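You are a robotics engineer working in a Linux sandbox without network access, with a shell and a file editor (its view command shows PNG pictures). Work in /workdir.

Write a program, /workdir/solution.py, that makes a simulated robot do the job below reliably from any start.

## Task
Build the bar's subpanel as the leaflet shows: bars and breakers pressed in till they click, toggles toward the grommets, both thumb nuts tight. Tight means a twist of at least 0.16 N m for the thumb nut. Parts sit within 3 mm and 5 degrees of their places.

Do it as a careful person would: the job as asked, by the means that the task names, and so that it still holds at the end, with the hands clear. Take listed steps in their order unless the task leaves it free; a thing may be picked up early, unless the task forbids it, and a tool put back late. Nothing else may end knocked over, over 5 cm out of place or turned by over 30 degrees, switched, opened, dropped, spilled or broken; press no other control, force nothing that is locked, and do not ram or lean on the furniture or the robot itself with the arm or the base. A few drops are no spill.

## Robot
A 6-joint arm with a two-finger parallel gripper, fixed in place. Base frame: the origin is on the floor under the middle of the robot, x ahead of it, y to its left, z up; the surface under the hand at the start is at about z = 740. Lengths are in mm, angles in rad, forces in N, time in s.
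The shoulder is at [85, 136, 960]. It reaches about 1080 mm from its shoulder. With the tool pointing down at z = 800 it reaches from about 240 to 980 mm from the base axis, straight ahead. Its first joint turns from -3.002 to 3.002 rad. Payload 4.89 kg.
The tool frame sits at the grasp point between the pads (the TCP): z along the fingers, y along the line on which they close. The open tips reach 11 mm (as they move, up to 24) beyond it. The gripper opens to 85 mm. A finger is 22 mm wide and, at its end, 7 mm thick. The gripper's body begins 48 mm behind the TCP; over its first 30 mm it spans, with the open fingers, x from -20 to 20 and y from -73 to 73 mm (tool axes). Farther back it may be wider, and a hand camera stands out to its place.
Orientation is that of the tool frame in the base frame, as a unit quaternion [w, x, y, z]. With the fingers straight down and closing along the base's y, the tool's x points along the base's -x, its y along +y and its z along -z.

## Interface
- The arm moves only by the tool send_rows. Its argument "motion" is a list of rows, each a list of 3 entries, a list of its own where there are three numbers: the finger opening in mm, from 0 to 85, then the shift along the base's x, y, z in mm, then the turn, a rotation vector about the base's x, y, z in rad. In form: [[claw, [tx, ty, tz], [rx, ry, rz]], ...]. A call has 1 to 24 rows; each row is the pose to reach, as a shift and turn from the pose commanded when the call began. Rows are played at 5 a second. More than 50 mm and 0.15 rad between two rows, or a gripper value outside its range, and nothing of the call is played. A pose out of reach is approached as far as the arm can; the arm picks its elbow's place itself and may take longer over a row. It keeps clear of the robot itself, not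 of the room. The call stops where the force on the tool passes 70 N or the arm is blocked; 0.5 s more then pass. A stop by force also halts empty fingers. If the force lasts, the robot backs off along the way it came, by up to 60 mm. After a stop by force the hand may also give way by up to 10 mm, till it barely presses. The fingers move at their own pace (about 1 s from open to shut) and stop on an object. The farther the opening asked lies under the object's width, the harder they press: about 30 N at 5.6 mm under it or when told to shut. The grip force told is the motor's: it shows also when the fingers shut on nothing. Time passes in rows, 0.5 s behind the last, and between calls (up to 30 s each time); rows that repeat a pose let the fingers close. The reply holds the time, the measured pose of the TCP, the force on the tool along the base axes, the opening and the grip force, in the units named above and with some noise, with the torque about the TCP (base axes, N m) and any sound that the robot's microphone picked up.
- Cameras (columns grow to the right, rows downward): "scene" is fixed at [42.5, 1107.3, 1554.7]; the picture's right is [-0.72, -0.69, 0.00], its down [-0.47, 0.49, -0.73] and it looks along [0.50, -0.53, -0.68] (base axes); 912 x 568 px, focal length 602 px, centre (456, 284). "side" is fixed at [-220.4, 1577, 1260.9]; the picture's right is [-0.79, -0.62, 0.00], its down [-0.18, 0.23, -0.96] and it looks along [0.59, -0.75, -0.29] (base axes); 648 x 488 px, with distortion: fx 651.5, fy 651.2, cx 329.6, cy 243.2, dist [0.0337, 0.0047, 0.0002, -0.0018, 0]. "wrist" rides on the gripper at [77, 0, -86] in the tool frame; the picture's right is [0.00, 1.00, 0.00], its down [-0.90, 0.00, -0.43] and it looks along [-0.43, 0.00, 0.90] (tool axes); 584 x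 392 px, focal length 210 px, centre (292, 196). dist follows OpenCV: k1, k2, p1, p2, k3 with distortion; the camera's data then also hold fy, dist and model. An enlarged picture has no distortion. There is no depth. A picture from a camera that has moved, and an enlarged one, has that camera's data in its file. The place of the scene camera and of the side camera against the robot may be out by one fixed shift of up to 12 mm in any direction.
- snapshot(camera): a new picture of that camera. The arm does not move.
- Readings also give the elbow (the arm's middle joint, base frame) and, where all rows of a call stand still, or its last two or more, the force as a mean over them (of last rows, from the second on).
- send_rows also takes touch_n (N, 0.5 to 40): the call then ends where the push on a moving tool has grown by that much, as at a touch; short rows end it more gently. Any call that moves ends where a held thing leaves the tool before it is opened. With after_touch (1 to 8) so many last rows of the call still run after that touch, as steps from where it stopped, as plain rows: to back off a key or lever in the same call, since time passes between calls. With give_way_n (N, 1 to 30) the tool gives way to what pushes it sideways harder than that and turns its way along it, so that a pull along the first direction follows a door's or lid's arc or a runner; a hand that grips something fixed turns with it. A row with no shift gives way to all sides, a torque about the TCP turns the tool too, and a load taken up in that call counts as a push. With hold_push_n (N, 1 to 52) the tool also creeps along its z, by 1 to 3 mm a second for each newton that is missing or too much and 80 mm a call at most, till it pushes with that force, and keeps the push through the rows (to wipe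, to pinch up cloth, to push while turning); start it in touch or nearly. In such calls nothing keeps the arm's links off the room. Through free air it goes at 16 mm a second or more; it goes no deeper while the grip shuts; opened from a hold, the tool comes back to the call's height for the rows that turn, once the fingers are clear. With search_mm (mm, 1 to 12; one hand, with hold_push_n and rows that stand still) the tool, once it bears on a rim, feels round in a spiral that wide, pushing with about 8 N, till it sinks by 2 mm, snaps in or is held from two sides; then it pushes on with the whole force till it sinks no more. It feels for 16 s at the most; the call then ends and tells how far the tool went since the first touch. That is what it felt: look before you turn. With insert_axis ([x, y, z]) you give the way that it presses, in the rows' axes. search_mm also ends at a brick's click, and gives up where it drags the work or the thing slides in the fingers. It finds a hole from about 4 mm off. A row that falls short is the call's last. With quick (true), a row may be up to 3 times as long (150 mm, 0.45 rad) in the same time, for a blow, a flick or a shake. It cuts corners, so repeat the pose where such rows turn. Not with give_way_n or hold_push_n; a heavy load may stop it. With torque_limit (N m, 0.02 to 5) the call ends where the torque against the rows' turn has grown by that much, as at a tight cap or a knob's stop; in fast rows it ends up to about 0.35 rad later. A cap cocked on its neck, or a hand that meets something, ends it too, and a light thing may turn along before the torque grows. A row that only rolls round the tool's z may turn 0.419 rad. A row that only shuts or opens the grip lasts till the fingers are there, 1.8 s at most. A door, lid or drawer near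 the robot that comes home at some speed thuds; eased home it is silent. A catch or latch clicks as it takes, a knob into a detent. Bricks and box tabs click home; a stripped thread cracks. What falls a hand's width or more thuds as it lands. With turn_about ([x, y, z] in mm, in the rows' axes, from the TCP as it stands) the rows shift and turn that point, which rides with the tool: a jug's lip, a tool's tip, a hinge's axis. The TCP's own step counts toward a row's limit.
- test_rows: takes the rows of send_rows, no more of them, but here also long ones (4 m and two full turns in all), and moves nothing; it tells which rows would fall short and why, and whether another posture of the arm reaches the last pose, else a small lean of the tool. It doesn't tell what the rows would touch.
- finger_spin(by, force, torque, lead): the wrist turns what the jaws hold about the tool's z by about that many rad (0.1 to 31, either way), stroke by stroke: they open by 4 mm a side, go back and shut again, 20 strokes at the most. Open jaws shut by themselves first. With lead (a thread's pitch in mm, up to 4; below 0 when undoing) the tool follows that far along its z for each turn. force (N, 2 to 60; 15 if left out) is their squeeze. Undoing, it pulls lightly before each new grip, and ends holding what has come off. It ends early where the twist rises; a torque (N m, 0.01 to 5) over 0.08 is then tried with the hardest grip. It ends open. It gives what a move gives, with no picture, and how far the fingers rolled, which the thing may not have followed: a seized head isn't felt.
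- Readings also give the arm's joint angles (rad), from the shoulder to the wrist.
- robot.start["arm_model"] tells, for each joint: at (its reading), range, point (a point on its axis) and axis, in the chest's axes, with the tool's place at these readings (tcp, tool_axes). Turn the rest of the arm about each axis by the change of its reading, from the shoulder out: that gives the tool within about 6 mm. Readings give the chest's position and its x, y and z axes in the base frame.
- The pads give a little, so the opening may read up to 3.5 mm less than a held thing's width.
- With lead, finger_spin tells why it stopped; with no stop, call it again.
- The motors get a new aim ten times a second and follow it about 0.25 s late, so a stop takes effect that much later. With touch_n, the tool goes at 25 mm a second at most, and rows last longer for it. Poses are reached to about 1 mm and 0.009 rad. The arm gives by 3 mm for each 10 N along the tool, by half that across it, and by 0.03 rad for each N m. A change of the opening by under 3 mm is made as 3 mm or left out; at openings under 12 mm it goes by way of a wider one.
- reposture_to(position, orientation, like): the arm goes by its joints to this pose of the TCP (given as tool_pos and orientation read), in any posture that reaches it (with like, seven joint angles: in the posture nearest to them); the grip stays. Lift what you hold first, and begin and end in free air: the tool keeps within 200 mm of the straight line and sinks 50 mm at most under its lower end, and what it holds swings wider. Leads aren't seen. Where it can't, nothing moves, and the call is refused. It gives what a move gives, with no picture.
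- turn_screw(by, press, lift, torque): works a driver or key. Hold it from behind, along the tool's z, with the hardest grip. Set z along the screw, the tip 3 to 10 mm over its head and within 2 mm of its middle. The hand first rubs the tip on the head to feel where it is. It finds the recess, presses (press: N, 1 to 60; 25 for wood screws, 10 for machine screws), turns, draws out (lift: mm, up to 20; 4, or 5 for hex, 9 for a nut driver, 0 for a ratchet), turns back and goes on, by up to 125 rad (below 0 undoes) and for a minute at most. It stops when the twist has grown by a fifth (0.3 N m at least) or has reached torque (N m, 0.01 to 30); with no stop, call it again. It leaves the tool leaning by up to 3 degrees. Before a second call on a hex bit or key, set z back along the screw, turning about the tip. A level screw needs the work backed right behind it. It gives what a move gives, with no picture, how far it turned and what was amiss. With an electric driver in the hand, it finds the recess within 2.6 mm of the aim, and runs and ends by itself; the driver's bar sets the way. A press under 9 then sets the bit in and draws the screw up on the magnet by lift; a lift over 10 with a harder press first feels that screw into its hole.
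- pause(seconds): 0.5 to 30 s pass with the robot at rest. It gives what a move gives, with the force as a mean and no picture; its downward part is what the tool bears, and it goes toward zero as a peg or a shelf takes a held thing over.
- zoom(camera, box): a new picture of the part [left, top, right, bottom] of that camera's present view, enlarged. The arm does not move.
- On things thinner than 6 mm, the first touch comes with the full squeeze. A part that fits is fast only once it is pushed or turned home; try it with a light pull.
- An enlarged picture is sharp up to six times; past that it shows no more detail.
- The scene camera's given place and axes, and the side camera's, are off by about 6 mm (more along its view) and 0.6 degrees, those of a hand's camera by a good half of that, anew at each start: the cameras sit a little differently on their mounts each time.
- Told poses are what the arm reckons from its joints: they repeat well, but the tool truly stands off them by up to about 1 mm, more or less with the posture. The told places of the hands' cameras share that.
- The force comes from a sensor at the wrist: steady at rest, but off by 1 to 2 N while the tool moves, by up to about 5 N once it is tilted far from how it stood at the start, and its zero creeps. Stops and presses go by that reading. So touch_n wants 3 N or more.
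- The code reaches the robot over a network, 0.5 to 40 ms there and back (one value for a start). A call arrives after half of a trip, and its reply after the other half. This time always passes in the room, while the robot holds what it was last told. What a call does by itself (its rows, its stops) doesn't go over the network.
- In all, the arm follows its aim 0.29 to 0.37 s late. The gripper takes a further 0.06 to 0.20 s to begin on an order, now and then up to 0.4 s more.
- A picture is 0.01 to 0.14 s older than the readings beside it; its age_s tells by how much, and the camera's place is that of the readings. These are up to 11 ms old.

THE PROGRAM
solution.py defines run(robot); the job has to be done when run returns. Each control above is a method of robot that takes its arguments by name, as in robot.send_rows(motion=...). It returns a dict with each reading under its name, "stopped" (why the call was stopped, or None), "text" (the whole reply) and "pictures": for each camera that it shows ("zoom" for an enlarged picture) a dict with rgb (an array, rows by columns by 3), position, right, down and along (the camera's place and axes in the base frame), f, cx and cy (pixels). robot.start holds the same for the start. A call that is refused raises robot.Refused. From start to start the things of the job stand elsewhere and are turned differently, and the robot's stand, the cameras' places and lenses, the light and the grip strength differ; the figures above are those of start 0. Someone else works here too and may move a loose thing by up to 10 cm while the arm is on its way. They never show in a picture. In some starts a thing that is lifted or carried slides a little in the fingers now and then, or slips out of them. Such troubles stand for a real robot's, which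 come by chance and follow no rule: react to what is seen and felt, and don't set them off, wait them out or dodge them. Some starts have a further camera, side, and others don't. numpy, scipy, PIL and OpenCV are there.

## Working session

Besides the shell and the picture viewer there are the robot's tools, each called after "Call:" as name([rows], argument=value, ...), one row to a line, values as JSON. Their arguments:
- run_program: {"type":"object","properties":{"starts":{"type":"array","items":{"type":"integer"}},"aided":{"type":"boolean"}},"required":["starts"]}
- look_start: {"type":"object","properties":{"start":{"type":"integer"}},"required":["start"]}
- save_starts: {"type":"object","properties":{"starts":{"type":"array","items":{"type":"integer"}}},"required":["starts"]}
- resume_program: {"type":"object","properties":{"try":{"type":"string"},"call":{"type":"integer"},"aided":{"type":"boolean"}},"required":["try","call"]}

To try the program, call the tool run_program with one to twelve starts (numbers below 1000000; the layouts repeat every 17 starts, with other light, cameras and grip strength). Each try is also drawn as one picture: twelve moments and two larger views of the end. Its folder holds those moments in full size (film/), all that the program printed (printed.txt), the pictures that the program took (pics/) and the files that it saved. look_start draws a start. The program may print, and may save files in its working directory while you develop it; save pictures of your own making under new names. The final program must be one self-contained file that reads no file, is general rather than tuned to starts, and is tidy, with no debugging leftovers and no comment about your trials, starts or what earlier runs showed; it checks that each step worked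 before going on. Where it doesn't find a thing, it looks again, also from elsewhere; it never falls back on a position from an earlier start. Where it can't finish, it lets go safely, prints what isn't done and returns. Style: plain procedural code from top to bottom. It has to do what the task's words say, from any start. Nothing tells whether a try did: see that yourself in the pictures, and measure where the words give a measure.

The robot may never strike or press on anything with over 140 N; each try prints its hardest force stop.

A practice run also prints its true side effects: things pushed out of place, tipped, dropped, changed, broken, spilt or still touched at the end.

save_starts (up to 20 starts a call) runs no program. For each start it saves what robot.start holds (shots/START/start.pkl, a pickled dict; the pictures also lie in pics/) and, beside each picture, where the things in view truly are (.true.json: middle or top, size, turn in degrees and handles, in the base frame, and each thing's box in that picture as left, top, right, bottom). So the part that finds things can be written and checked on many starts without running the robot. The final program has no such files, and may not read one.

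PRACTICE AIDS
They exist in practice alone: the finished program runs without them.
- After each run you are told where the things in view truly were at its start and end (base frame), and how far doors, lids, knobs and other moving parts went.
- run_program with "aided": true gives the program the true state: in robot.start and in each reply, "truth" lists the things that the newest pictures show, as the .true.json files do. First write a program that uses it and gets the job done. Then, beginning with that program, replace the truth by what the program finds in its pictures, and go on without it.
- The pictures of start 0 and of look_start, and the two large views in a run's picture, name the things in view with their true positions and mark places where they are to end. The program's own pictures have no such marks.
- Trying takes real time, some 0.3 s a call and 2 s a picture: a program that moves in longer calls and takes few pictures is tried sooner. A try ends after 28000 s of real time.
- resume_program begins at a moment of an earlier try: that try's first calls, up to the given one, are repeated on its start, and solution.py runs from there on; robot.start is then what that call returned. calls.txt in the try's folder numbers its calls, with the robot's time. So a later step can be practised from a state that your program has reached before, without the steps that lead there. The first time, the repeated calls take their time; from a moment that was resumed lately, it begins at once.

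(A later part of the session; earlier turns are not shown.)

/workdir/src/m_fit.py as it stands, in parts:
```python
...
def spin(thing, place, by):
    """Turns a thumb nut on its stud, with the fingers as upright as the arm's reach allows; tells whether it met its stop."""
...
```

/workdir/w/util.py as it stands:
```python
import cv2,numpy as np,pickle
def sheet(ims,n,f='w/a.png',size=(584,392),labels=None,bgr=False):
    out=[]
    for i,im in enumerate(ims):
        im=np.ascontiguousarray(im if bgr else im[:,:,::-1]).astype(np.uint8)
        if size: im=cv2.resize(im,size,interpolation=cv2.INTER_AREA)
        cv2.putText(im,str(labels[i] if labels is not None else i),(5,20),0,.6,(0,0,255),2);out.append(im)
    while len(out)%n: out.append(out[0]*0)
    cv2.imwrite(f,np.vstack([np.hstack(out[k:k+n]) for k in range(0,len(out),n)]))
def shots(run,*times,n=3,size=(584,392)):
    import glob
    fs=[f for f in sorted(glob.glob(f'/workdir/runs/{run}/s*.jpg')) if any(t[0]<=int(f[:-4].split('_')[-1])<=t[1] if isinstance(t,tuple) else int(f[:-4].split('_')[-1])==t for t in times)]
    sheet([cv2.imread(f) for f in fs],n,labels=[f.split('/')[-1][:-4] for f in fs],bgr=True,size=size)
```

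```bash
cd /workdir && cat runs/013_start27/log.txt | cut -c1-330
```

```text
4s enclosure 0.6
81s found red breaker (0.8 0.68)
81s found blue breaker (0.87 0.85)
81s found yellow breaker (0.85)
81s found grommet (0.76 0.76)
81s found cover (0.6)
81s found main breaker (0.79)
81s found thumb nut (0.66 0.64 0.37)
81s found bar (0.71 0.67)
116s take bar 53.6 0.75 (-0.7 -0.7 -0.1 -0 0 0.1) lean 29.95 
123s shut 54.1 32.8 (0.52 1.04 -1.79)
131s held 0.88 (-1.5 0.6 0.6 -0 -1.9 0.2)
138s down True 0.11 (0.3 1.5 0.2) 54.1
145s take bar 53.6 0.68 (0.4 0.5 -0.1 -0 0 0.1) lean 0.26 
155s shut 54.1 32 (0.01 -0.46 -1.01)
167s held 0.91 (0.3 -0.4 1.1 -0.1 0.8 0.1)
167s box 0.77 0.41 (-0 -0.5 -0 0 0 -0)
170s held 0.94 (0.4 -0.3 -0.7 0.1 -0.5 -0.1)
170s box 0.75 0.34 (0.3 -0.5 -0.1 -0 0 -0)
177s feel dz 2.1 dxy (-0.17 0.12) F (-0.4 -0.4 -1) gap 54.1 stopped in row 15: the force on the tool c
178s push dz 2 dxy (-0.07 -0.08) F (-1.14 0.55 4.13) gap 54.1 None
180s push dz 1.9 dxy (0.23 -0.38) F (-1.88 1.42 8.84) gap 54.1 None
182s push dz 1.9 dxy (0.33 -0.28) F (-1.24 0.88 9.69) gap 54.1 None
184s eased dz 2 dxy (-0.07 0.02) F (-0.65 0.31 2.89) gap 54.1 None
188s box 0.86 0.45 (0 -0.5 -0.2 -0 0 -0)
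188s inspect bar 0.87 (-49.67 59.95 35.14) 0.44
194s tips dz -2.69 dxy (0 0.24) F (0 -0.4 -0.3) gap 0 stopped in row 8: the force on the tool ch
196s press dz -3.49 dxy (0.4 -0.26) F (-0.88 1.63 14.52) gap 0 None
197s HEARD snap (heard: snap)
197s press dz -4.29 dxy (0 0.14) F (-4.13 6.63 29.27) gap 0 None
203s box 0.87 0.46 (0.2 -0.6 -0.2 0 -0 -0)
203s inspect bar 0.88 (-50.05 60.31 33.13) 0.74
203s SECURE bar 0.21 0.03 0.74 True
211s take main breaker 71.7 0.89 (-0 0.2 -0.8 0 -0 -0.2) lean 0.62 
217s shut 72 33 (0 0.21 -1.02)
224s held 0.91 (-0.3 0.4 0.6 -0.2 -0.1 -0.1)
232s down True -0.67 (0.5 -0.1 -3.4) 72
241s take bar 16.6 0.82 (-1.1 -0.1 -0.1 0.1 0.1 -0.2) lean 29.79 
249s shut 16.9 33 (0.3 0.35 -1.06)
256s held 0.96 (-0.7 -1 1.3 -0.1 0.1 -0.3)
263s down True -0.94 (0.1 0.4 -0.1) 16.9
272s take bar 53.6 0.77 (-1.4 -0.2 -0.4 -0 -0 -0.5) lean 44.87 
281s shut 54.1 32.1 (0.28 0.87 -1.54)
291s held 0.9 (-1.7 0.1 2.7 -0 -5.9 0.1)
298s down True 0.44 (0 0.8 -0.5) 54.1
304s take bar 53.6 0.78 (-0.6 0.8 -0.1 0.1 -0 0) lean 0.26 
311s shut 54.1 31.9 (0.36 0.21 -0.65)
323s held 0.9 (0 0 1.5 -0.1 3.9 0)
323s box 0.83 0.44 (0 -0.5 0.1 -0 0 -0)
326s held 0.88 (0.5 -0.1 -0.6 -0.1 -0.8 0)
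326s box 0.74 0.34 (-0 -0.7 -0 -0 0 -0)
333s feel dz 2.46 dxy (0.18 -0.51) F (-0.8 0.2 -0.9) gap 54.1 stopped in row 15: the force on the tool c
335s push dz 1.56 dxy (0.28 -0.51) F (-0.99 0.67 3.52) gap 54.1 None
336s push dz 1.36 dxy (0.38 -0.61) F (-1.93 1.79 8.43) gap 54.1 None
338s push dz 1.36 dxy (0.38 -0.71) F (-2.14 2.01 9.33) gap 54.1 None
340s eased dz 2.36 dxy (0.28 -0.31) F (-1.21 0.56 2.84) gap 54.1 None
344s box 0.85 0.46 (0.2 -0.5 -0.1 -0 0 -0)
344s inspect bar 0.93 (49.7 60.48 34.42) 0.67
351s tips dz -1.88 dxy (0.33 -0.04) F (-0.2 0 -0.7) gap 0 stopped in row 6: the force on the tool ch
352s HEARD snap (heard: snap)
352s press dz -3.28 dxy (0.03 -0.04) F (-1.71 1.78 14.54) gap 0 None
358s box 0.83 0.47 (0.1 -0.5 0.1 -0 0 -0)
358s inspect bar 0.99 (50.12 60.18 33.95) 0.59
358s SECURE bar 0.14 0.85 0.59 True
366s take main breaker 71.7 0.89 (0.1 0.9 0 0 0 0) lean 45.23 
373s shut 72 32.3 (-0.92 0.19 -0.78)
382s held 0.92 (0.3 -0.7 -0.6 -0.1 -0 -0.2)
389s down True -0.77 (0.4 0.6 -1.6) 72
396s take main breaker 43.4 0.82 (-0.8 -0.4 -0.3 -0 -0.1 -0.7) lean 0.26 
400s shut 43.9 32.8 (-0.94 -0.64 -1.06)
407s held 0.87 (-0 0 0.7 -0.2 -0 0.2)
407s box 0.83 0.33 (0.3 0.3 -0.1 -0 0 -0)
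412s held 0.84 (0.8 0.2 -0.2 0 -0.6 -0)
412s box 0.88 0.31 (0.7 0.3 -0 -0 0 0)
419s feel dz 1.48 dxy (0.29 -0.1) F (-0.1 -0.4 -3.7) gap 43.9 stopped in row 17: the force on the tool c
421s push dz 0.58 dxy (0.29 -0.5) F (-2.74 2.45 11.78) gap 43.9 None
423s HEARD snap (heard: snap)
423s push dz -1.32 dxy (-0.31 -0.2) F (-7.45 5.22 27.96) gap 43.9 None
425s eased dz -1.32 dxy (-0.31 -0.2) F (-2.91 0.58 5) gap 43.9 None
428s box 0.88 0.36 (0.6 0 0 -0 0 -0)
428s inspect main breaker 0.86 (-63.72 -0.17 11.79) 0.5
428s SECURE main breaker 0.28 0.19 0.57 True
438s take red breaker 43.4 0.87 (0.5 -0.4 -0.2 0 0.1 0.3) lean 0.46 
443s shut 43.9 32.1 (-0.36 -0.49 -1.56)
455s held 0.88 (1.4 0.2 -0.3 0.2 -0.3 0.4)
455s box 0.8 0.37 (0.4 0.1 0.1 -0 0 -0)
459s held 0.84 (-0.4 0.1 0.4 -0.4 -0.7 0.1)
459s box 0.85 0.4 (0.6 0.2 -0 0 0 -0)
467s feel dz 1.39 dxy (0.27 0.03) F (-1.1 -0.4 -0.8) gap 43.9 stopped in row 18: the force on the tool c
468s HEARD snap (heard: snap)
468s push dz -0.01 dxy (-0.13 -0.07) F (-5.34 1.75 13.47) gap 43.9 None
470s eased dz -0.01 dxy (-0.13 -0.07) F (-4.33 -0.78 2.91) gap 43.9 None
475s box 0.88 0.42 (0.6 0.2 -0 -0 0 -0)
475s inspect red breaker 0.82 (-25.67 -0.04 11.59) 0.58
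475s SECURE red breaker 0.28 -0.01 0.62 True
481s take blue breaker 71.7 0.89 (-0.5 0 0.4 0 0 -0.1) lean 45.44 
487s shut 72 32.7 (-1.52 0.69 -0.72)
496s held 0.91 (0.9 -1.1 -0.4 0.1 -0.6 -0.1)
503s down True -0.63 (-1.6 -0.5 -0.2) 72
515s take blue breaker 43.4 0.85 (1.1 -0.4 -0.3 0.1 -0.1 -0.5) lean 0.36 
520s shut 43.9 32.4 (-1.12 -0.38 -1)
533s held 0.92 (-0.3 0.2 6 -0.2 -1.5 -0)
533s box 0.92 0.42 (-0.6 0.2 -0.1 0 -0 -0)
538s held 0.74 (-0.3 -0.3 -0.3 -0 -0.5 0.2)
538s box 0.9 0.41 (-0.6 0.1 0 -0 -0 -0)
546s feel dz 1.13 dxy (0.01 -0.06) F (-1.1 0.4 -0.7) gap 43.9 stopped in row 19: the force on the tool c
548s HEARD snap (heard: snap)
548s push dz -0.17 dxy (0.31 0.04) F (-2.81 3.68 12.85) gap 43.9 None
550s eased dz -0.17 dxy (0.31 0.14) F (-0.04 2.39 2.89) gap 43.9 None
554s box 0.88 0.51 (-0.4 -0.1 0 -0 0 -0)
554s inspect blue breaker 0.96 (0 -0.08 12.11) 0.4
554s SECURE blue breaker 0.08 0.51 0.41 True
560s take yellow breaker 71.7 0.9 (0.3 0.7 0.4 0 -0 -0) lean 45.4 
567s shut 72 31.9 (-0.6 0.92 -0.31)
580s held 0.91 (1.3 0.2 -0.8 0 -0.1 -0.1)
587s down True -0.76 (-0.7 1.3 -2.4) 72
600s take yellow breaker 43.4 0.86 (0.5 1.1 -0.4 -0 0.1 -0) lean 0.16 
608s shut 43.9 32.6 (-1.49 -0.46 -1.14)
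613s held 0.93 (-0.3 -0.6 0.3 -0.3 -0.2 0.2)
613s box 0.92 0.34 (-0.5 -0.1 -0.4 -0 0 -0)
618s held 0.8 (-0.3 0.2 -0.3 0.3 -1.3 0.2)
618s box 0.89 0.41 (-0.6 0 -0.2 -0 -0 -0)
624s feel dz 7.9 dxy (1.07 0.2) F (-1.7 0.4 -2) gap 43.9 stopped in row 11: the force on the tool c
627s nudge dz 7.8 dxy (0.97 0.1) F (-1.35 0 1.94) gap 43.9 None
630s feel dz 7.7 dxy (0.57 -0.3) F (-1.5 -0.3 -1.4) gap 43.9 stopped in row 6: the force on the tool ch
634s nudge dz 7.7 dxy (0.57 -0.4) F (-1.91 -0.02 1.7) gap 43.9 None
637s feel dz 7.9 dxy (0.87 -0.4) F (-0.8 0.8 -1.1) gap 43.9 stopped in row 5: the force on the tool ch
640s nudge dz 7.8 dxy (0.67 -0.6) F (-1.32 1.41 1.85) gap 43.9 None
643s feel dz 8 dxy (-0.03 -0.9) F (-1 1.1 -2) gap 43.9 stopped in row 4: the force on the tool ch
646s nudge dz 8 dxy (0.07 -1) F (1.3 1.39 1.64) gap 43.9 None
649s feel dz 7.9 dxy (-0.53 0.1) F (3.3 0 -2.4) gap 43.9 stopped in row 4: the force on the tool ch
653s nudge dz 7.8 dxy (-0.43 -0.1) F (2.45 0.54 1.78) gap 43.9 None
655s feel dz 7.9 dxy (-0.53 0.3) F (3.5 -0.6 -2.5) gap 43.9 stopped in row 5: the force on the tool ch
659s nudge dz 7.8 dxy (-0.63 0.4) F (4.21 -1.24 1.66) gap 43.9 None
662s feel dz 7.9 dxy (-0.53 0.5) F (1.7 -1.6 -2) gap 43.9 stopped in row 5: the force on the tool ch
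665s nudge dz 7.9 dxy (-0.53 0.3) F (2.12 -2.75 1.38) gap 43.9 None
668s feel dz 8 dxy (1.07 0.2) F (-1.2 0.1 -2.2) gap 43.9 stopped in row 3: the force on the tool ch
671s nudge dz 8 dxy (1.17 -0) F (-3.53 -0.81 1.93) gap 43.9 None
674s feel dz 7.8 dxy (0.67 -1) F (-3.7 2.4 -2) gap 43.9 stopped in row 6: the force on the tool ch
678s nudge dz 7.7 dxy (0.77 -1.1) F (-4.56 3.22 1.48) gap 43.9 None
680s feel dz 7.8 dxy (-0.03 -1.1) F (-3 3.5 -2.3) gap 43.9 stopped in row 5: the force on the tool ch
684s nudge dz 7.7 dxy (0.07 -1) F (-3.14 4.17 1.5) gap 43.9 None
687s feel dz 7.8 dxy (-0.63 -0.8) F (-1 3.9 -0.6) gap 43.9 stopped in row 5: the force on the tool ch
690s nudge dz 7.8 dxy (-0.73 -0.6) F (1.69 6.94 1.75) gap 43.9 None
693s feel dz 7.9 dxy (-1.23 -0.5) F (2 3 -1.5) gap 43.9 stopped in row 5: the force on the tool ch
696s nudge dz 7.8 dxy (-1.33 -0.6) F (2.92 5.64 1.74) gap 43.9 None
699s feel dz 7.9 dxy (-1.33 -0.5) F (1.1 2 -2.2) gap 43.9 stopped in row 5: the force on the tool ch
703s nudge dz 7.8 dxy (-1.83 -0.4) F (3.22 2.2 1.68) gap 43.9 None
705s feel dz 8 dxy (-1.53 0.2) F (0.6 -1 -1.4) gap 43.9 stopped in row 5: the force on the tool ch
709s nudge dz 7.8 dxy (-1.53 0.3) F (1.28 -2.38 1.93) gap 43.9 None
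712s feel dz 8.2 dxy (-0.93 0.4) F (-0.5 -4.2 -3.2) gap 43.9 stopped in row 5: the force on the tool ch
715s nudge dz 7.8 dxy (-0.93 0.6) F (-1.33 -5.69 1.72) gap 43.9 None
718s feel dz 7.9 dxy (0.17 0.1) F (-1.1 -0.9 -1.9) gap 43.9 stopped in row 3: the force on the tool ch
721s nudge dz 7.8 dxy (0.27 -0.1) F (-1.36 -0.52 2.06) gap 43.9 None
724s feel dz 7.9 dxy (0.27 -0) F (-4.7 -1.2 -1.5) gap 43.9 stopped in row 5: the force on the tool ch
728s nudge dz 7.5 dxy (0.77 0.4) F (-6.38 -1.22 1.31) gap 43.9 None
728s TROUBLE the yellow breaker does not go in (646.1 -514.8 825.4) (28.4 -0.15 85.06) None
734s held 0.99 (10.5 -0.4 4 0.4 28.4 0.1)
742s down True 1.78 (-1 -0.2 -0.6) 43.9
771s take yellow breaker 43.4 0.86 (-0.1 0.6 -0.3 0 0 0) lean 0.11 
778s shut 43.9 32.3 (-1.54 -0.43 0.04)
780s TROUBLE the yellow breaker slipped out of the fingers (388 -543.1 873) (286.49 28.23 132.65) stopped in row 5: the held thing left the tool; the commande
802s seek yellow breaker ((0.84 (386.41 -538.92 772.85)))
810s take yellow breaker 43.4 0.87 (-0.2 -0.4 0.2 0.1 0 -0) lean 7.43 
817s shut 43.9 31.8 (-0.84 0.22 -1.46)
825s held 0.9 (-0.2 -0.9 -0.7 -0 -0.8 -0.1)
825s box 0.91 0.39 (-0.3 -0.1 -0.2 -0 -0 -0)
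829s held 0.76 (-0.2 0.1 -0.1 0.1 -1.1 -0.1)
829s box 0.9 0.46 (-0.5 -0 -0.1 0 -0 -0)
836s feel dz 9.65 dxy (-0.41 0.29) F (-2.1 0.5 -2.6) gap 43.9 stopped in row 10: the force on the tool c
839s nudge dz 1.45 dxy (-0.01 0.29) F (-5.47 -0.02 1.56) gap 43.9 None
841s HEARD snap (heard: snap)
841s push dz 0.05 dxy (0.39 -0.11) F (-5.51 2.72 12.68) gap 43.9 None
843s eased dz 0.15 dxy (0.29 -0.01) F (-2.81 0.9 3.07) gap 43.9 None
847s box 0.91 0.55 (-0.6 0.1 -0.1 0 -0 -0)
847s inspect yellow breaker 0.92 (25.48 0.02 12.3) 0.69
847s SECURE yellow breaker 0.08 0.7 0.7 True
858s take blue breaker 58.2 0.85 (-0.5 -0.2 -0.2 0.1 0 0) lean 0.26 
867s shut 58.8 32.6 (-2.52 0.07 -1.38)
874s held 0.87 (-0.6 -1.1 0.5 -0.1 0.2 -0.1)
881s down True -0.48 (-1.8 0 -1.7) 58.8
891s take blue breaker 71.7 0.88 (1 -1 0.1 -0 -0 0.2) lean 45.15 
897s shut 72 32.7 (-1.04 0.58 -2.11)
906s held 0.94 (1 -0.9 1.3 0.2 -0.7 -0.1)
913s down True -0.72 (-1.7 1.1 0.5) 72
925s take blue breaker 43.4 0.85 (0.1 0 -0.3 0.1 -0.1 0.1) lean 0.41 
930s shut 43.9 32.7 (-1.01 0.47 -1.1)
945s held 0.91 (-0.6 -0.4 0.2 -0.1 0.1 -0.1)
945s box 0.88 0.36 (-0.5 0.1 0 -0 0 -0)
949s held 0.79 (0.2 -0.3 0 -0.1 -0.5 0.1)
949s box 0.93 0.39 (-0.6 0.2 -0.1 0 -0 -0)
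957s feel dz 1.41 dxy (0.21 -0.47) F (-1.9 -0.5 -0.9) gap 43.9 stopped in row 18: the force on the tool c
959s HEARD snap (heard: snap)
959s push dz 0.01 dxy (0.21 -0.07) F (-4.16 4.07 13.03) gap 43.9 None
961s eased dz 0.01 dxy (0.31 -0.07) F (-3.95 3.1 2.81) gap 43.9 None
965s box 0.93 0.44 (-0.4 0 -0 0 -0 -0)
965s inspect blue breaker 0.89 (50.75 -0.21 11.97) 0.35
965s SECURE blue breaker 0.22 0.37 0.38 True
973s take red breaker 71.7 0.83 (0 -0.6 -0.7 0.1 0.1 -0.3) lean 37.27 
981s shut 72 32.9 (-1.88 0.77 -1.69)
988s held 0.94 (-0.4 0 0.3 -0.1 -0.3 -0.1)
995s down True -0.12 (-1.8 0.5 -2) 72
1002s take red breaker 43.4 0.85 (-0.4 -0.7 -0.3 0.1 0 -0.4) lean 0.16 
1008s shut 43.9 32.2 (-1.34 -0.13 -1.94)
1016s held 0.95 (-1 -0.5 0.7 -0 -0.4 0.1)
1016s box 0.92 0.37 (-0.7 -0.1 -0 -0 0 -0)
1020s held 0.76 (-0.2 -0.2 0 0 -1 -0)
1020s box 0.95 0.34 (-0.6 -0 -0.3 0 0 -0)
1027s feel dz 7.85 dxy (-0.32 -0.36) F (-2.3 0.2 -2.8) gap 43.9 stopped in row 11: the force on the tool c
1030s nudge dz 1.05 dxy (-0.52 -0.16) F (-2.51 0.76 1.82) gap 43.9 None
1032s HEARD snap (heard: snap)
1032s push dz -0.15 dxy (-0.12 0.04) F (-4.29 3.36 13.14) gap 43.9 None
1034s eased dz -0.15 dxy (-0.12 0.04) F (-2.12 0.73 2.69) gap 43.9 None
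1038s box 0.94 0.4 (-0.5 -0 0 0 0 -0.1)
1038s inspect red breaker 0.89 (76.18 -0.25 11.84) 0.18
1038s SECURE red breaker 0.25 0.24 0.19 True
1041s take grommet 15.8 0.88 (0.6 -0.1 0 -0 0 1.5) lean 0.26 
1047s shut 16.1 33 (-1.35 -0.75 -1.33)
1057s held 0.94 (1.2 -0 0.4 -0.2 -1.5 -0.1)
1057s box 0.78 0.25 (0.8 0.3 0.1 -0 0 0)
1060s held 0.87 (-0.5 0.5 -0.1 -0.2 0 -0.1)
1060s box 0.75 0.23 (0.4 0.3 0.1 -0 0 0)
1069s feel dz 0.22 dxy (-0.33 0.04) F (-0.7 -0.4 -0.9) gap 16.1 stopped in row 24: the force on the tool c
1070s push dz 0.12 dxy (-0.13 -0.16) F (-1.76 0.3 3.8) gap 16.1 None
1072s push dz 0.02 dxy (0.17 -0.36) F (-2.22 0.75 7.2) gap 16.1 None
1074s push dz 0.02 dxy (0.17 -0.46) F (-1.99 0.44 7.73) gap 16.1 None
1076s eased dz 0.12 dxy (0.17 -0.26) F (-0.72 -0.63 2.77) gap 16.1 None
1080s box 0.78 0.28 (0.7 0.5 0.1 -0 0 -0)
1080s inspect grommet 0.95 (-49.9 -78.35 26.31) 0.7
1080s SECURE grommet 0.23 0.71 0.75 False
1085s take grommet 15.8 0.86 (-0.4 0.1 0.1 -0 -0 -0.7) lean 7.39 cramped
1090s shut 16.1 32.7 (-0.99 -0.38 -1.76)
1099s held 0.96 (-0.4 -0.5 -0.2 0.1 -1.2 -0.1)
1099s box 0.84 0.3 (-0.6 0 -0.1 -0 0 0)
1102s held 0.91 (0.1 0.1 -0.3 0 0 -0.1)
1102s box 0.81 0.27 (-0.5 -0 -0 -0 -0 0)
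1107s feel dz 26.54 dxy (-0.36 -0.74) F (-2.5 -0.3 -1.1) gap 16.1 stopped in row 7: the force on the tool ch
1110s nudge dz 8.94 dxy (0.24 -0.54) F (-1.37 0.08 -1.02) gap 16.1 None
1115s feel dz 0.64 dxy (0.94 0.16) F (-0.9 -0.8 -1.1) gap 16.1 stopped in row 14: the force on the tool c
1117s push dz 0.54 dxy (1.04 -0.04) F (-1.73 0.01 4.03) gap 16.1 None
1119s push dz 0.44 dxy (1.14 -0.24) F (-2.3 0.44 7.12) gap 16.1 None
1121s push dz 0.54 dxy (1.24 -0.54) F (-2.47 0.55 7.79) gap 16.1 None
1122s eased dz 0.74 dxy (1.14 -0.64) F (-1.52 -0.49 2.06) gap 16.1 None
1126s box 0.77 0.32 (-0.7 0 -0.2 -0 0 -0)
1126s inspect grommet 0.87 (49.02 -78.01 26.94) 1.09
1126s SECURE grommet 1.12 1.34 1.1 False
1138s take cover 6.8 0.62 (0.2 -0.7 -0 0.1 0.1 0) lean 22.44 
1146s shut 8.1 32.9 (-0.93 0.9 -1.58)
1163s held 0.82 (0.3 -0.4 1.2 -0.8 0.1 0.1)
1163s box 0.77 0.15 (-0.6 -0.4 0.1 0 -0 -0)
1166s held 0.86 (-0.2 0 0.3 -0.1 0.2 0.1)
1166s box 0.77 0.14 (-0.7 -0.1 -0 -0 -0 -0)
1175s feel dz 0.82 dxy (-0.61 0.02) F (-0.5 0.2 -3.5) gap 8.1 stopped in row 24: the force on the tool c
1178s box 0.84 0.2 (-0.5 0.1 0 -0 -0 0)
1178s inspect cover 0.92 (0.21 0.51 55.42) 0.17
1178s SECURE cover 0.56 0.42 0.27 False
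1188s take thumb nut 24 0.74 (-0.2 0.6 -0 0 0 0.8) lean 44.82 
1197s shut 23.9 33.1 (-0.68 0.05 -1.59)
1205s held 0.97 (-1.1 0 0.9 0 0.2 0)
1212s down True -0.19 (-0.8 0.2 -2.1) 23.9
1219s take thumb nut 24 0.79 (0.2 -1 -0 0 0.4 -9.4) lean 0.23 
1225s shut 22.1 32.9 (-1.54 -0.24 -1.38)
1239s held 0.92 (1.2 -0.2 1.1 0.1 0.2 -0)
1239s box 0.89 0.06 (0.5 -0.2 -0 -0 0 0)
1241s held 0.89 (-0.3 -0 -0.1 0.1 0.1 -0)
1241s box 0.96 0.06 (0.5 -0.1 0 -0 0 0)
1248s feel dz 6.43 dxy (-0.12 -0.22) F (-1.2 -0.7 -1.4) gap 22.1 stopped in row 13: the force on the tool c
1252s box 0.98 0.06 (0.4 -0.1 0.1 -0 0 0)
1252s inspect thumb nut 0.94 (-101.74 -0.08 64.88) 0.29
1320s spin 22 lean 0 (0.7 -0.32 -1.67) {'stopped': None, 't': 1320.5, 'ft_force': [-1.4, -0.5, -2.1], 'mean force': [-1.52, -0.47, -1.96], 'moment': [0.07, -0.21, -0.02], 'finger_gap': 34.3, 'finger_force': 0.0, 'fingers rolled': 18.675, 'strokes': 7} 't: 1320.5\ntool_pos: [777.2, -515.3, 851.4]\norientation: [-0.002, 0.985, -0.
1324s box 0.76 0.16 (-0.3 0.4 -0.1 -0 0 -0)
1324s inspect thumb nut 0.92 (-102.24 0.1 61.07) 0.14
1355s spin -5 lean 0 (0.3 -0.22 0.44) {'stopped': None, 't': 1354.6, 'ft_force': [-0.7, 0.0, -1.6], 'mean force': [-0.77, 0.14, -1.67], 'moment': [-0.01, -0.11, -0.01], 'finger_gap': 34.3, 'finger_force': 0.0, 'fingers rolled': -4.992, 'strokes': 3} 't: 1354.6\ntool_pos: [776.8, -515.2, 849.7]\norientation: [0.0, 0.448, 0.894, 0
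1358s box 0.95 0.1 (0.4 -0.4 -0.1 0 -0 -0)
1358s inspect thumb nut 0.89 (-102 -0.01 62) 0.1
1426s spin 22 lean 0 (0.4 -0.12 -2.09) {'stopped': None, 't': 1426.5, 'ft_force': [-1.1, -1.1, -2.3], 'mean force': [-1.05, -1.09, -2.29], 'moment': [0.13, -0.16, -0.01], 'finger_gap': 34.3, 'finger_force': 0.0, 'fingers rolled': 18.151, 'strokes': 7} 't: 1426.5\ntool_pos: [776.9, -515.1, 848.1]\norientation: [0.003, 0.993, -0.1
1430s box 0.73 0.16 (-0.3 0.2 -0 -0 0 0)
1430s inspect thumb nut 0.92 (-102.56 0.17 59.88) 0.14
1430s SECURE thumb nut 0.59 1.88 0.14 False
1441s take thumb nut 33 0.84 (-0.1 0 0 0 0.3 -1.1) lean 8.52 
1448s shut 32.8 32.4 (-1.05 -0.58 -1.96)
1461s held 0.99 (0.2 0.2 1 -0.1 0.1 0.3)
1468s down True -0.9 (-1.2 -1.1 -1) 32.8
1485s take thumb nut 24 0.71 (-0.5 -3.5 -0.1 -0.1 -0.4 2.7) lean 37.25 
1491s shut 22.1 32.9 (-0.92 0.22 -1.87)
1500s held 0.97 (0.5 -0.6 0.9 -0 0 0)
1508s down True -0.92 (-1.4 -0.7 -1.2) 22.1
1515s take thumb nut 24 0.68 (-0.8 0.1 -0 -0.1 -0.4 -3.1) lean 0.11 
1520s shut 23.7 32.9 (-1.02 -0.51 -1.3)
1527s held 0.92 (-0.5 0.2 0.6 0.2 0.2 -0)
1527s box 0.84 0.11 (0.1 0 -0 -0 -0 0)
1530s held 0.91 (0.3 0.2 -0.3 -0.1 -0.1 0)
1530s box 0.75 0.11 (0 0.2 0 0 -0 0)
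1536s feel dz 7.09 dxy (-0.28 -0.01) F (-0.9 -0.1 -1.7) gap 23.1 stopped in row 13: the force on the tool c
1540s box 0.82 0.15 (0.2 0 -0.2 -0 -0 -0)
1540s inspect thumb nut 0.92 (102.83 0.46 66.11) 0.34
1611s spin 22 lean 0 (0.4 0.02 -2) {'stopped': None, 't': 1611.3, 'ft_force': [-0.8, -0.5, -1.8], 'mean force': [-0.77, -0.54, -2.06], 'moment': [0.06, -0.12, 0.0], 'finger_gap': 35.6, 'finger_force': 0.0, 'fingers rolled': 19.897, 'strokes': 7} 't: 1611.3\ntool_pos: [572.9, -514.9, 852.3]\norientation: [0.006, 0.967, -0.254, -0
1615s box 0.88 0.08 (-0.3 0.3 -0.1 -0 0 0)
1615s inspect thumb nut 0.99 (101.95 -0.01 61.06) 0.2
1645s spin -5 lean 0 (0.2 0.12 1.45) {'stopped': None, 't': 1644.6, 'ft_force': [-1.1, -0.2, -3.0], 'mean force': [-1.36, -0.42, -2.79], 'moment': [0.03, -0.15, -0.01], 'finger_gap': 34.3, 'finger_force': 0.1, 'fingers rolled': -4.992, 'strokes': 3} 't: 1644.6\ntool_pos: [572.7, -514.8, 850.7]\norientation: [0.0, 0.534, 0.846, -
1648s box 0.8 0.17 (0.4 -0.3 -0.1 0 0 -0)
1648s inspect thumb nut 0.95 (102.17 -0.24 61.85) 0.05
1719s spin 22 lean 0 (0 -0.38 -3.14) {'stopped': None, 't': 1718.6, 'ft_force': [-1.4, -0.7, -2.5], 'mean force': [-1.45, -0.6, -2.51], 'moment': [0.1, -0.21, 0.0], 'finger_gap': 34.3, 'finger_force': 0.0, 'fingers rolled': 18.151, 'strokes': 7} 't: 1718.6\ntool_pos: [572.5, -515.3, 846.9]\norientation: [-0.006, 0.977, -0.213, -
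1722s box 0.93 0.08 (-0.4 0 -0.1 -0 0 0)
1722s inspect thumb nut 0.98 (102.06 0.01 58.8) 0.28
1722s SECURE thumb nut 0.06 0.8 0.28 False
```

```bash
cd /workdir && grep -n -E "TROUBLE|seek|recheck" runs/013_start22/log.txt | cut -c1-220 | head -50; grep -n -E "TROUBLE|seek|spin|SECURE" runs/013_start20/log.txt | cut -c1-250
```

```text
74:414s TROUBLE the main breaker slipped out of the fingers (451 -428.9 840.2) (274.06 -83.91 100.14) stopped in row 6: the held thing left the tool; the commande
75:442s recheck red breaker 0.83
76:442s recheck red breaker 0.81
77:442s seek main breaker ((0.81 (374.73 -466.3 773.34)))
156:734s TROUBLE the red breaker slipped out of the fingers (445.1 -519.1 806.7) (279.49 6.33 66.67) stopped in row 8: the held thing left the tool; the commande
158:754s TROUBLE a move was stopped: stopped in row 22: the held thing left the tool; the commanded pose is now the measured one (484.1 -522.6 1040.6) (240.45 9.56 300.56) stopped in row 22: the held thing left the tool;
159:776s seek red breaker ()
160:810s recheck thumb nut 0.61
161:810s seek red breaker ()
162:868s seek red breaker ()
163:896s TROUBLE the arm did not get where it was sent (90.2 -374.1 1082.5) (635.13 -136.86 342.46) None
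164:918s seek red breaker ()
165:950s recheck thumb nut 0.63
166:950s seek red breaker ()
167:1006s seek red breaker ()
168:1033s TROUBLE the arm did not get where it was sent (90 -374 1083.2) (635.33 -136.96 343.16) None
33:201s SECURE bar 0.16 0.88 0.92 True
36:222s TROUBLE the bar slipped out of the fingers (707 -370.4 838.8) (-81.83 -144.41 98.97) stopped in row 8: the held thing left the tool; the commande
37:247s seek bar ((0.79 (716.98 -402.85 747.46)))
61:353s SECURE bar 0.2 0.32 0.51 True
79:445s SECURE main breaker 0.22 0.2 0.49 True
81:463s TROUBLE the fingers met something beside the red breaker (339.2 -417.2 780.3) (285.92 -97.3 40.44) stopped in row 12: the force on the tool changed by as much 
87:490s seek red breaker ((0.88 (372.68 -483.66 751.47)))
94:548s TROUBLE the red breaker slipped out of the fingers (335.5 -391.6 895) (289.66 -122.92 155.13) stopped in row 5: the held thing left the tool; the commande
98:571s seek red breaker ((0.83 (298.26 -362.46 773.22)))
111:625s SECURE red breaker 0.56 0.25 0.91 True
128:708s SECURE blue breaker 0.27 0.13 0.55 True
145:787s SECURE yellow breaker 0.53 0.49 0.91 True
162:874s SECURE blue breaker 0.26 0.24 0.5 True
169:941s TROUBLE the red breaker slipped out of the fingers (332.9 -425.6 843) (292.22 -88.91 103.14) stopped in row 16: the held thing left the tool; the command
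172:965s seek red breaker ((0.85 (486.57 -406.82 774.42)))
189:1052s SECURE red breaker 0.11 0.18 0.44 True
203:1103s SECURE grommet 0.66 -1.8 0.41 False
217:1162s SECURE grommet 0.78 0.99 0.73 False
227:1206s SECURE cover 0.43 0.48 0.32 False
241:1372s spin 22 lean 0 (-0.05 -0.37 -4.38) {'stopped': None, 't': 1372.0, 'ft_force': [0.9, 0.2, -0.5], 'mean force': [0.94, 0.38, -0.85], 'moment': [-0.04, 0.09, 0.0], 'finger_gap': 36.0, 'finger_force': 0.2, 'fingers rolled': 18.675, 'strokes': 7
244:1409s spin -5 lean 0 (0.05 -0.07 0.67) {'stopped': None, 't': 1408.8, 'ft_force': [0.8, 0.5, -1.0], 'mean force': [0.94, 0.56, -0.82], 'moment': [-0.09, 0.09, -0.01], 'finger_gap': 36.0, 'finger_force': 0.2, 'fingers rolled': -4.992, 'strokes': 3
247:1489s spin 22 lean 0 (-0.05 -0.57 -1.79) {'stopped': None, 't': 1488.6, 'ft_force': [0.6, 0.5, -1.0], 'mean force': [0.45, 0.54, -0.93], 'moment': [-0.05, 0.09, -0.02], 'finger_gap': 36.0, 'finger_force': 0.0, 'fingers rolled': 18.151, 'strokes':
250:1494s SECURE thumb nut 0.33 1.47 0.14 False
264:1647s spin 22 lean 0 (-0.05 -0.54 -2.51) {'stopped': None, 't': 1646.6, 'ft_force': [0.3, 0.1, -0.2], 'mean force': [0.13, 0.19, -0.33], 'moment': [-0.04, 0.01, -0.01], 'finger_gap': 34.3, 'finger_force': 0.1, 'fingers rolled': 19.897, 'strokes':
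267:1685s spin -5 lean 0 (0.05 -0.24 1.11) {'stopped': None, 't': 1685.1, 'ft_force': [0.3, 0.6, -0.7], 'mean force': [0.34, 0.45, -0.74], 'moment': [-0.09, 0.03, 0.01], 'finger_gap': 35.5, 'finger_force': 0.2, 'fingers rolled': -4.992, 'strokes': 3}
270:1763s spin 22 lean 0 (0.15 -0.14 -1.34) {'stopped': None, 't': 1763.4, 'ft_force': [0.1, 0.5, -0.5], 'mean force': [0.31, 0.4, -0.42], 'moment': [-0.06, 0.01, 0.01], 'finger_gap': 34.3, 'finger_force': 0.0, 'fingers rolled': 18.151, 'strokes': 7}
273:1769s SECURE thumb nut 0.19 1.19 0.04 False
```

```bash
cd /workdir && grep -h "spin" runs/013_start27/log.txt | cut -c280-; grep -h -i "spin" runs/012_start24/log.txt | cut -c1-900 | head; cat runs/013_start27/printed.txt | tail; grep -n spin runs/013_start27/calls.txt; ls runs/013_start27 | grep -v "^s[0-9]"; sed -n 150,175p runs/013_start22/log.txt | cut -c1-250
```

```text
2, -515.3, 851.4]\norientation: [-0.002, 0.985, -0.17, -0.001]\nft_force: [-1.4, -0.5, -2.1]\nmean force: [-1.52, -0.47, -1.96]\nmoment: [0.07, -0.21, -0.02]\nfinger_gap: 34.3\nfinger_force: 0.0\njoint angles: [-0.777, 1.131, 0.0, 0.56, 1.688, 1.569, 2.707]\nelbow: [339.1, -264.0, 1'
 -515.2, 849.7]\norientation: [0.0, 0.448, 0.894, 0.002]\nft_force: [-0.7, 0.0, -1.6]\nmean force: [-0.77, 0.14, -1.67]\nmoment: [-0.01, -0.11, -0.01]\nfinger_gap: 34.3\nfinger_force: 0.0\njoint angles: [-0.777, 1.129, 0.0, 0.569, 1.696, 1.567, 0.152]\nelbow: [339.0, -264.0, 1141.'
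9, -515.1, 848.1]\norientation: [0.003, 0.993, -0.115, 0.0]\nft_force: [-1.1, -1.1, -2.3]\nmean force: [-1.05, -1.09, -2.29]\nmoment: [0.13, -0.16, -0.01]\nfinger_gap: 34.3\nfinger_force: 0.0\njoint angles: [-0.773, 1.126, 0.0, 0.579, 1.709, 1.578, 2.599]\nelbow: [339.1, -263.0, 114'
4.9, 852.3]\norientation: [0.006, 0.967, -0.254, -0.003]\nft_force: [-0.8, -0.5, -1.8]\nmean force: [-0.77, -0.54, -2.06]\nmoment: [0.06, -0.12, 0.0]\nfinger_gap: 35.6\nfinger_force: 0.0\njoint angles: [-0.969, 0.696, 0.0, 1.386, 2.084, 1.583, 2.686]\nelbow: [219.9, -220.9, 12'
 -514.8, 850.7]\norientation: [0.0, 0.534, 0.846, -0.002]\nft_force: [-1.1, -0.2, -3.0]\nmean force: [-1.36, -0.42, -2.79]\nmoment: [0.03, -0.15, -0.01]\nfinger_gap: 34.3\nfinger_force: 0.1\njoint angles: [-0.972, 0.696, 0.0, 1.391, 2.089, 1.574, 0.154]\nelbow: [219.8, -221.0, 128'
5.3, 846.9]\norientation: [-0.006, 0.977, -0.213, -0.005]\nft_force: [-1.4, -0.7, -2.5]\nmean force: [-1.45, -0.6, -2.51]\nmoment: [0.1, -0.21, 0.0]\nfinger_gap: 34.3\nfinger_force: 0.0\njoint angles: [-0.974, 0.709, 0.0, 1.375, 2.066, 1.569, 2.597]\nelbow: [221.0, -224.9, 128'
947s spin dz 5.14 dxy (1.16 1.24) F (0 0.91 0.42) gap 36.3 None | (fingers rolled: 12.008 strokes: 5)
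997s spin dz 2.74 dxy (1.26 1.84) F (-0.08 0.9 0.16) gap 34.4 None | (fingers rolled: 12.008 strokes: 5)
1048s spin dz 0.54 dxy (1.06 2.04) F (0.09 0.89 0.64) gap 34.4 None | (fingers rolled: 12.008 strokes: 5)
1183s spin dz 6.44 dxy (-0.5 -0.77) F (-0.09 0.69 0.74) gap 34.4 None | (fingers rolled: 12.008 strokes: 5)
1235s spin dz 3.94 dxy (0.1 -1.27) F (-0.57 0.42 0.56) gap 34.4 None | (fingers rolled: 12.008 strokes: 6)
1286s spin dz 1.74 dxy (0.6 -0.77) F (-0.01 0.34 0.66) gap 34.4 None | (fingers rolled: 12.008 strokes: 6)
The subpanel is built.
719:719 1320.5 s finger_spin
727:727 1354.6 s finger_spin
735:735 1426.5 s finger_spin
800:800 1611.3 s finger_spin
807:807 1644.6 s finger_spin
817:817 1718.6 s finger_spin
calls.txt
film
film.png
log.txt
pics
printed.txt
solution.py
state.pkl
703s box 0.9 0.49 (0.6 0.4 0.4 -0 0 0)
703s inspect blue breaker 0.81 (50.83 -0.06 12.12) 0.42
703s SECURE blue breaker 0.06 0.52 0.5 True
712s take red breaker 71.7 0.86 (0.1 -1.1 0.3 0 -0 -0) lean 45.46 
722s shut 72 36.6 (1.3 -0.3 2.04)
731s held 0.87 (0.4 0.7 0.1 0 -0.4 0)
734s TROUBLE the red breaker slipped out of the fingers (445.1 -519.1 806.7) (279.49 6.33 66.67) stopped in row 8: the held thing left the tool; the commande
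754s HEARD thud (heard: thud)
754s TROUBLE a move was stopped: stopped in row 22: the held thing left the tool; the commanded pose is now the measured one (484.1 -522.6 1040.6) (240.45 9.56 300.56) stopped in row 22: the held thing left the tool; the command
776s seek red breaker ()
810s recheck thumb nut 0.61
810s seek red breaker ()
868s seek red breaker ()
896s TROUBLE the arm did not get where it was sent (90.2 -374.1 1082.5) (635.13 -136.86 342.46) None
918s seek red breaker ()
950s recheck thumb nut 0.63
950s seek red breaker ()
1006s seek red breaker ()
1033s TROUBLE the arm did not get where it was sent (90 -374 1083.2) (635.33 -136.96 343.16) None
```

```bash
cd /workdir && awk '$2>715 && $2<780' runs/013_start22/calls.txt | tr '\n' ';'; echo; ls runs/013_start22/film; ls runs/013_start22/pics | tail -3; ls runs/013_start22/s*_7[2-8]*.jpg; python3 - <<'E'
import sys; sys.path.insert(0,'w')
from util import *
shots('013_start22',(712,780))
E
```

```text
414 716.9 s send_rows;415 717.9 s send_rows;416 719.0 s send_rows;417 720.0 s send_rows;418 721.9 s send_rows;419 723.1 s send_rows;420 724.9 s send_rows;421 729.9 s send_rows;422 730.7 s send_rows;423 730.8 s zoom;424 731.8 s send_rows;425 733.8 s send_rows;426 735.2 s send_rows;427 738.7 s send_rows;428 738.7 s zoom;429 743.6 s send_rows;430 743.6 s zoom;431 748.6 s send_rows;432 753.9 s send_rows;433 755.3 s send_rows;434 758.8 s send_rows;435 758.8 s zoom;436 763.6 s send_rows;437 763.6 s zoom;438 768.7 s send_rows;439 773.7 s send_rows;440 776.5 s send_rows;441 776.5 s zoom;
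00_0s.png
01_39s.png
02_64s.png
03_136s.png
04_176s.png
05_248s.png
06_312s.png
07_434s.png
08_537s.png
09_735s.png
10_888s.png
11_1036s.png
570_zoom.png
572_zoom.json
572_zoom.png
runs/013_start22/s071_731.jpg
runs/013_start22/s072_776.jpg
runs/013_start22/s073_776.jpg
runs/013_start22/s074_776.jpg
```

View /workdir/w/a.png

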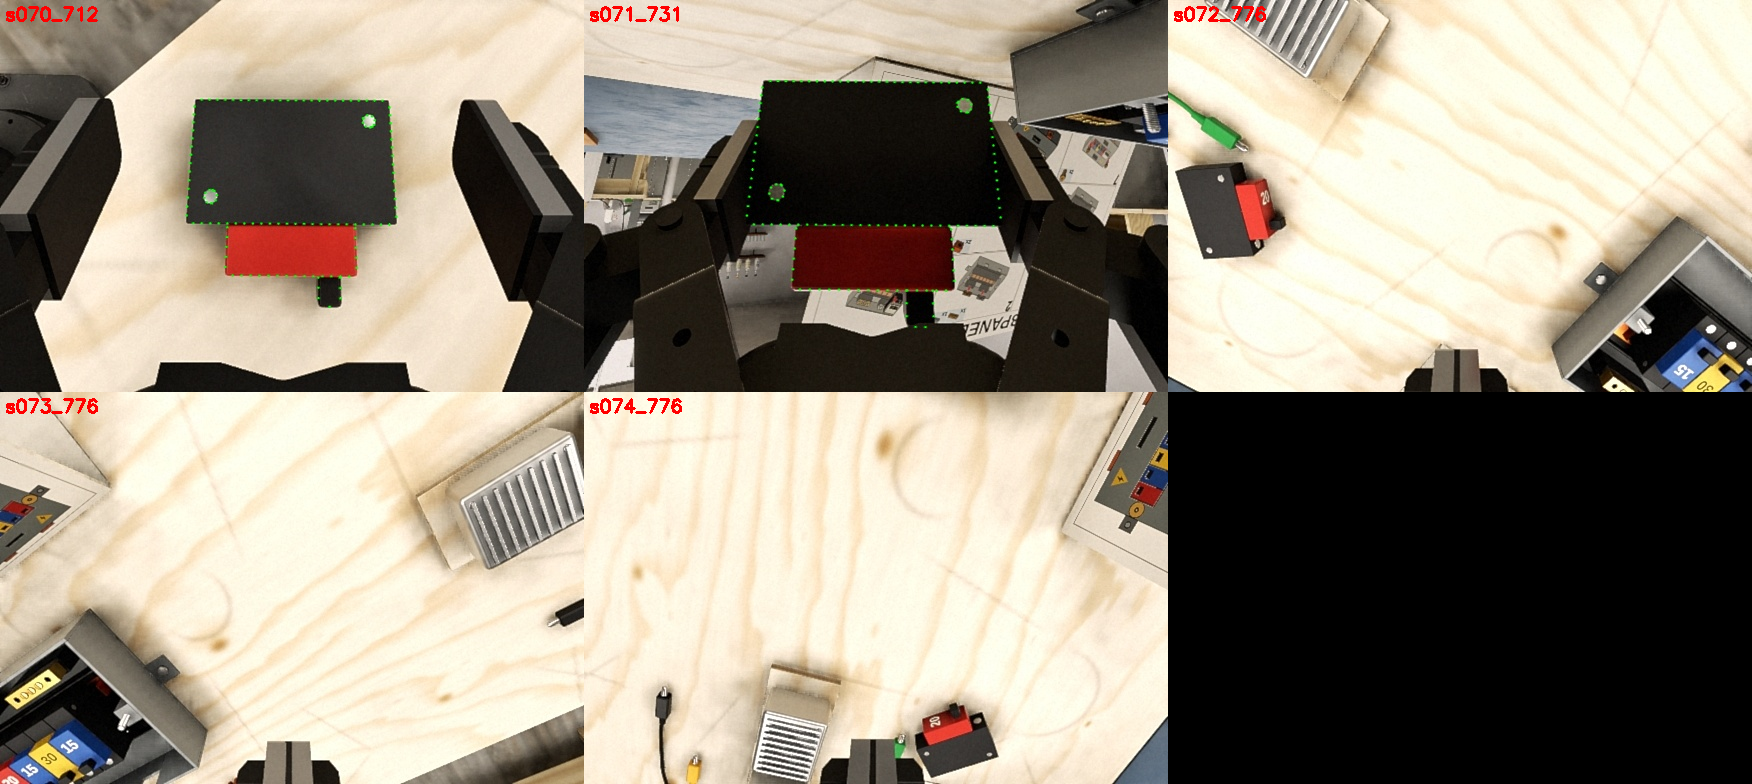

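```bash
cd /workdir && ls runs/013_start22/pics | grep -E "^4(2|3)" | tr '\n' ' '; python3 - <<'E'
import sys; sys.path.insert(0,'w')
from util import *
import glob
fs=['runs/013_start22/pics/%s_zoom.png'%k for k in (428,430,435)]
sheet([cv2.imread(f) for f in fs]+[cv2.imread('runs/013_start22/film/09_735s.png')],2,bgr=True,size=(760,510))
E
```

```text
421_zoom.json 421_zoom.png 430_zoom.json 430_zoom.png [ WARN:0@0.011] global loadsave.cpp:275 findDecoder imread_('runs/013_start22/pics/428_zoom.png'): can't open/read file: check file path/integrity
[ WARN:0@0.019] global loadsave.cpp:275 findDecoder imread_('runs/013_start22/pics/435_zoom.png'): can't open/read file: check file path/integrity
Traceback (most recent call last):
  File "<stdin>", line 5, in <module>
  File "/workdir/w/util.py", line 5, in sheet
    im=np.ascontiguousarray(im if bgr else im[:,:,::-1]).astype(np.uint8)
TypeError: int() argument must be a string, a bytes-like object or a real number, not 'NoneType'
```

View /workdir/w/a.png

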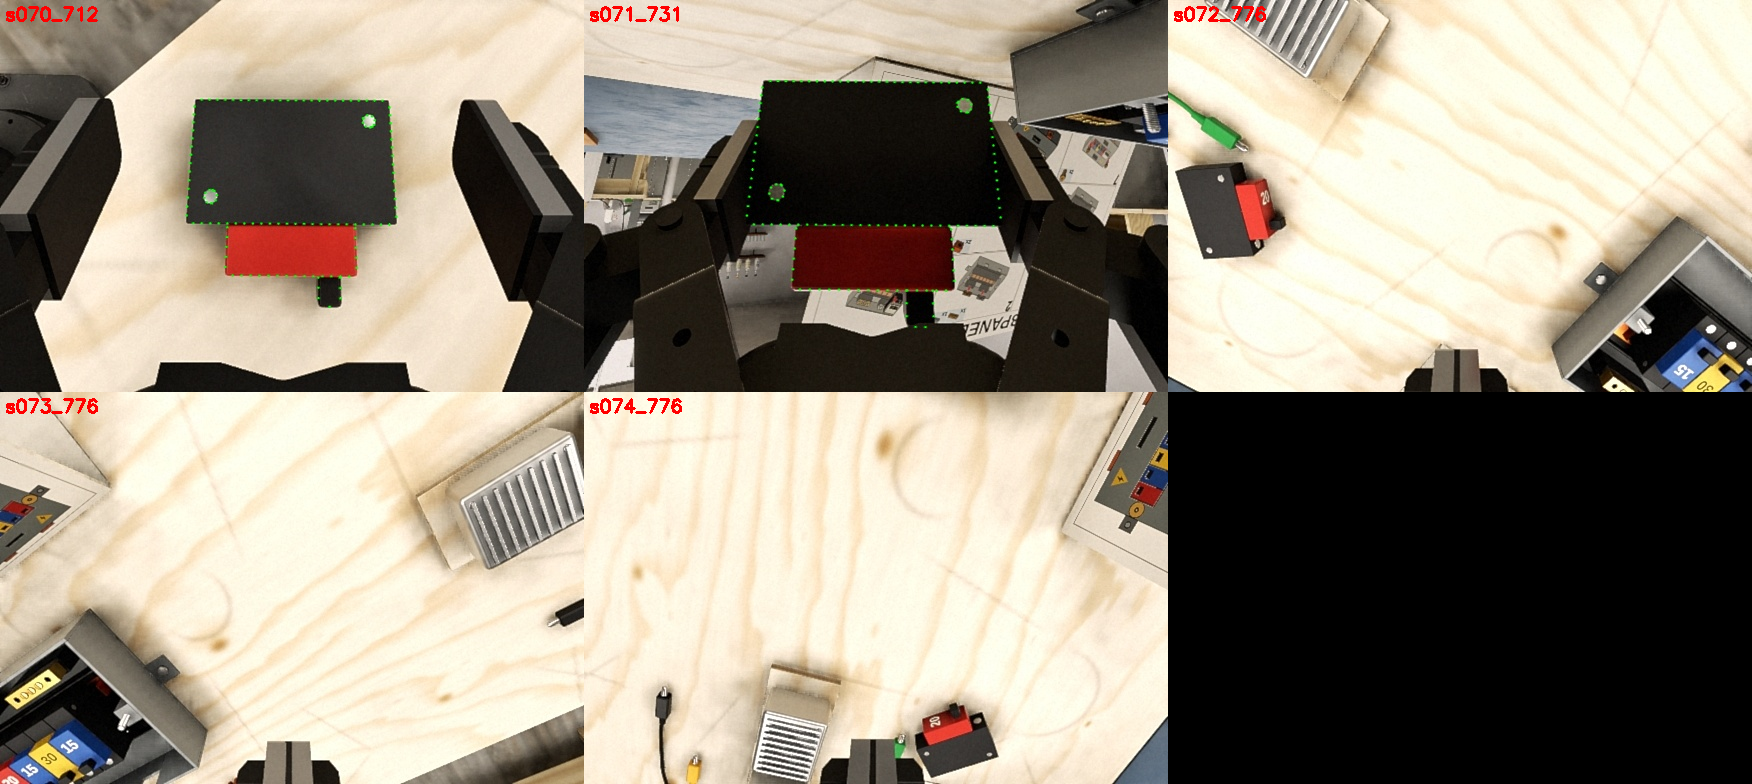

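```bash
cd /workdir && ls runs/013_start22/pics | wc -l; python3 - <<'E'
import sys; sys.path.insert(0,'w')
from util import *
sheet([cv2.imread('runs/013_start22/pics/430_zoom.png'),cv2.imread('runs/013_start22/film/09_735s.png')],2,bgr=True,size=(760,510))
E
```

```text
282
```

View /workdir/w/a.png

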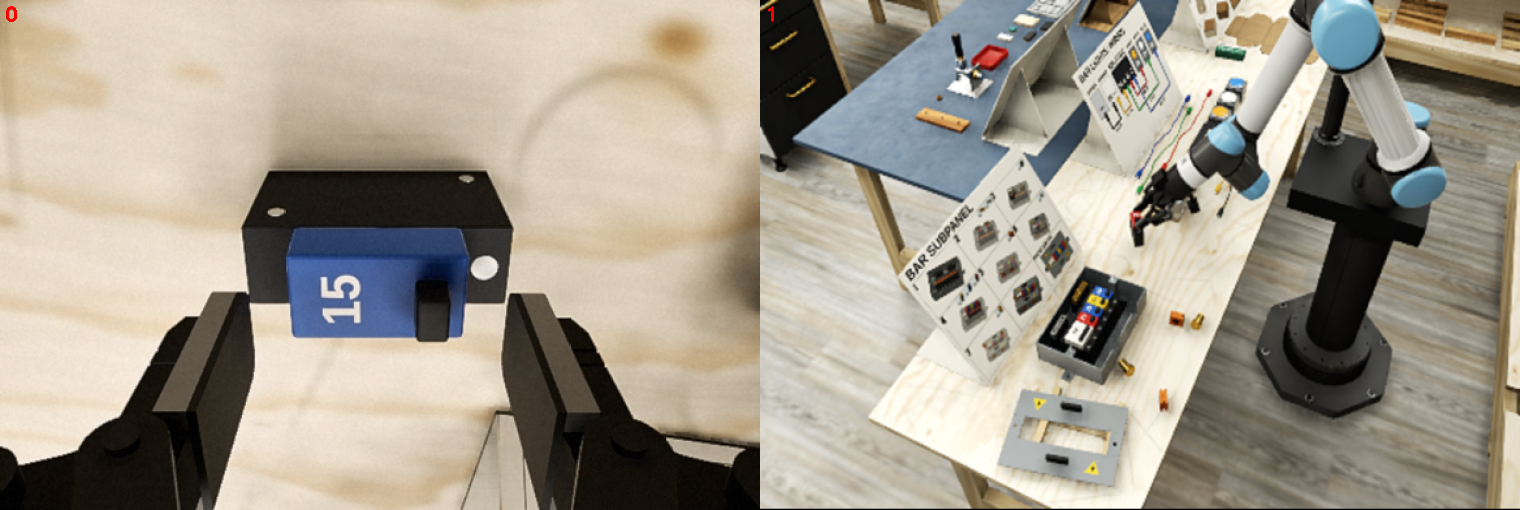

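```bash
cd /workdir
cat > solution.py <<'E'
def run(robot):
    print(robot.start["text"])
    for k in range(5):
        r = robot.finger_spin(by=6.0, force=15, torque=0.24, lead=1.0)
        print({k: v for k, v in r.items() if k not in ("pictures", "text")})
        print(r["text"])
        print("-----")
E
```

```text
(no output)
```

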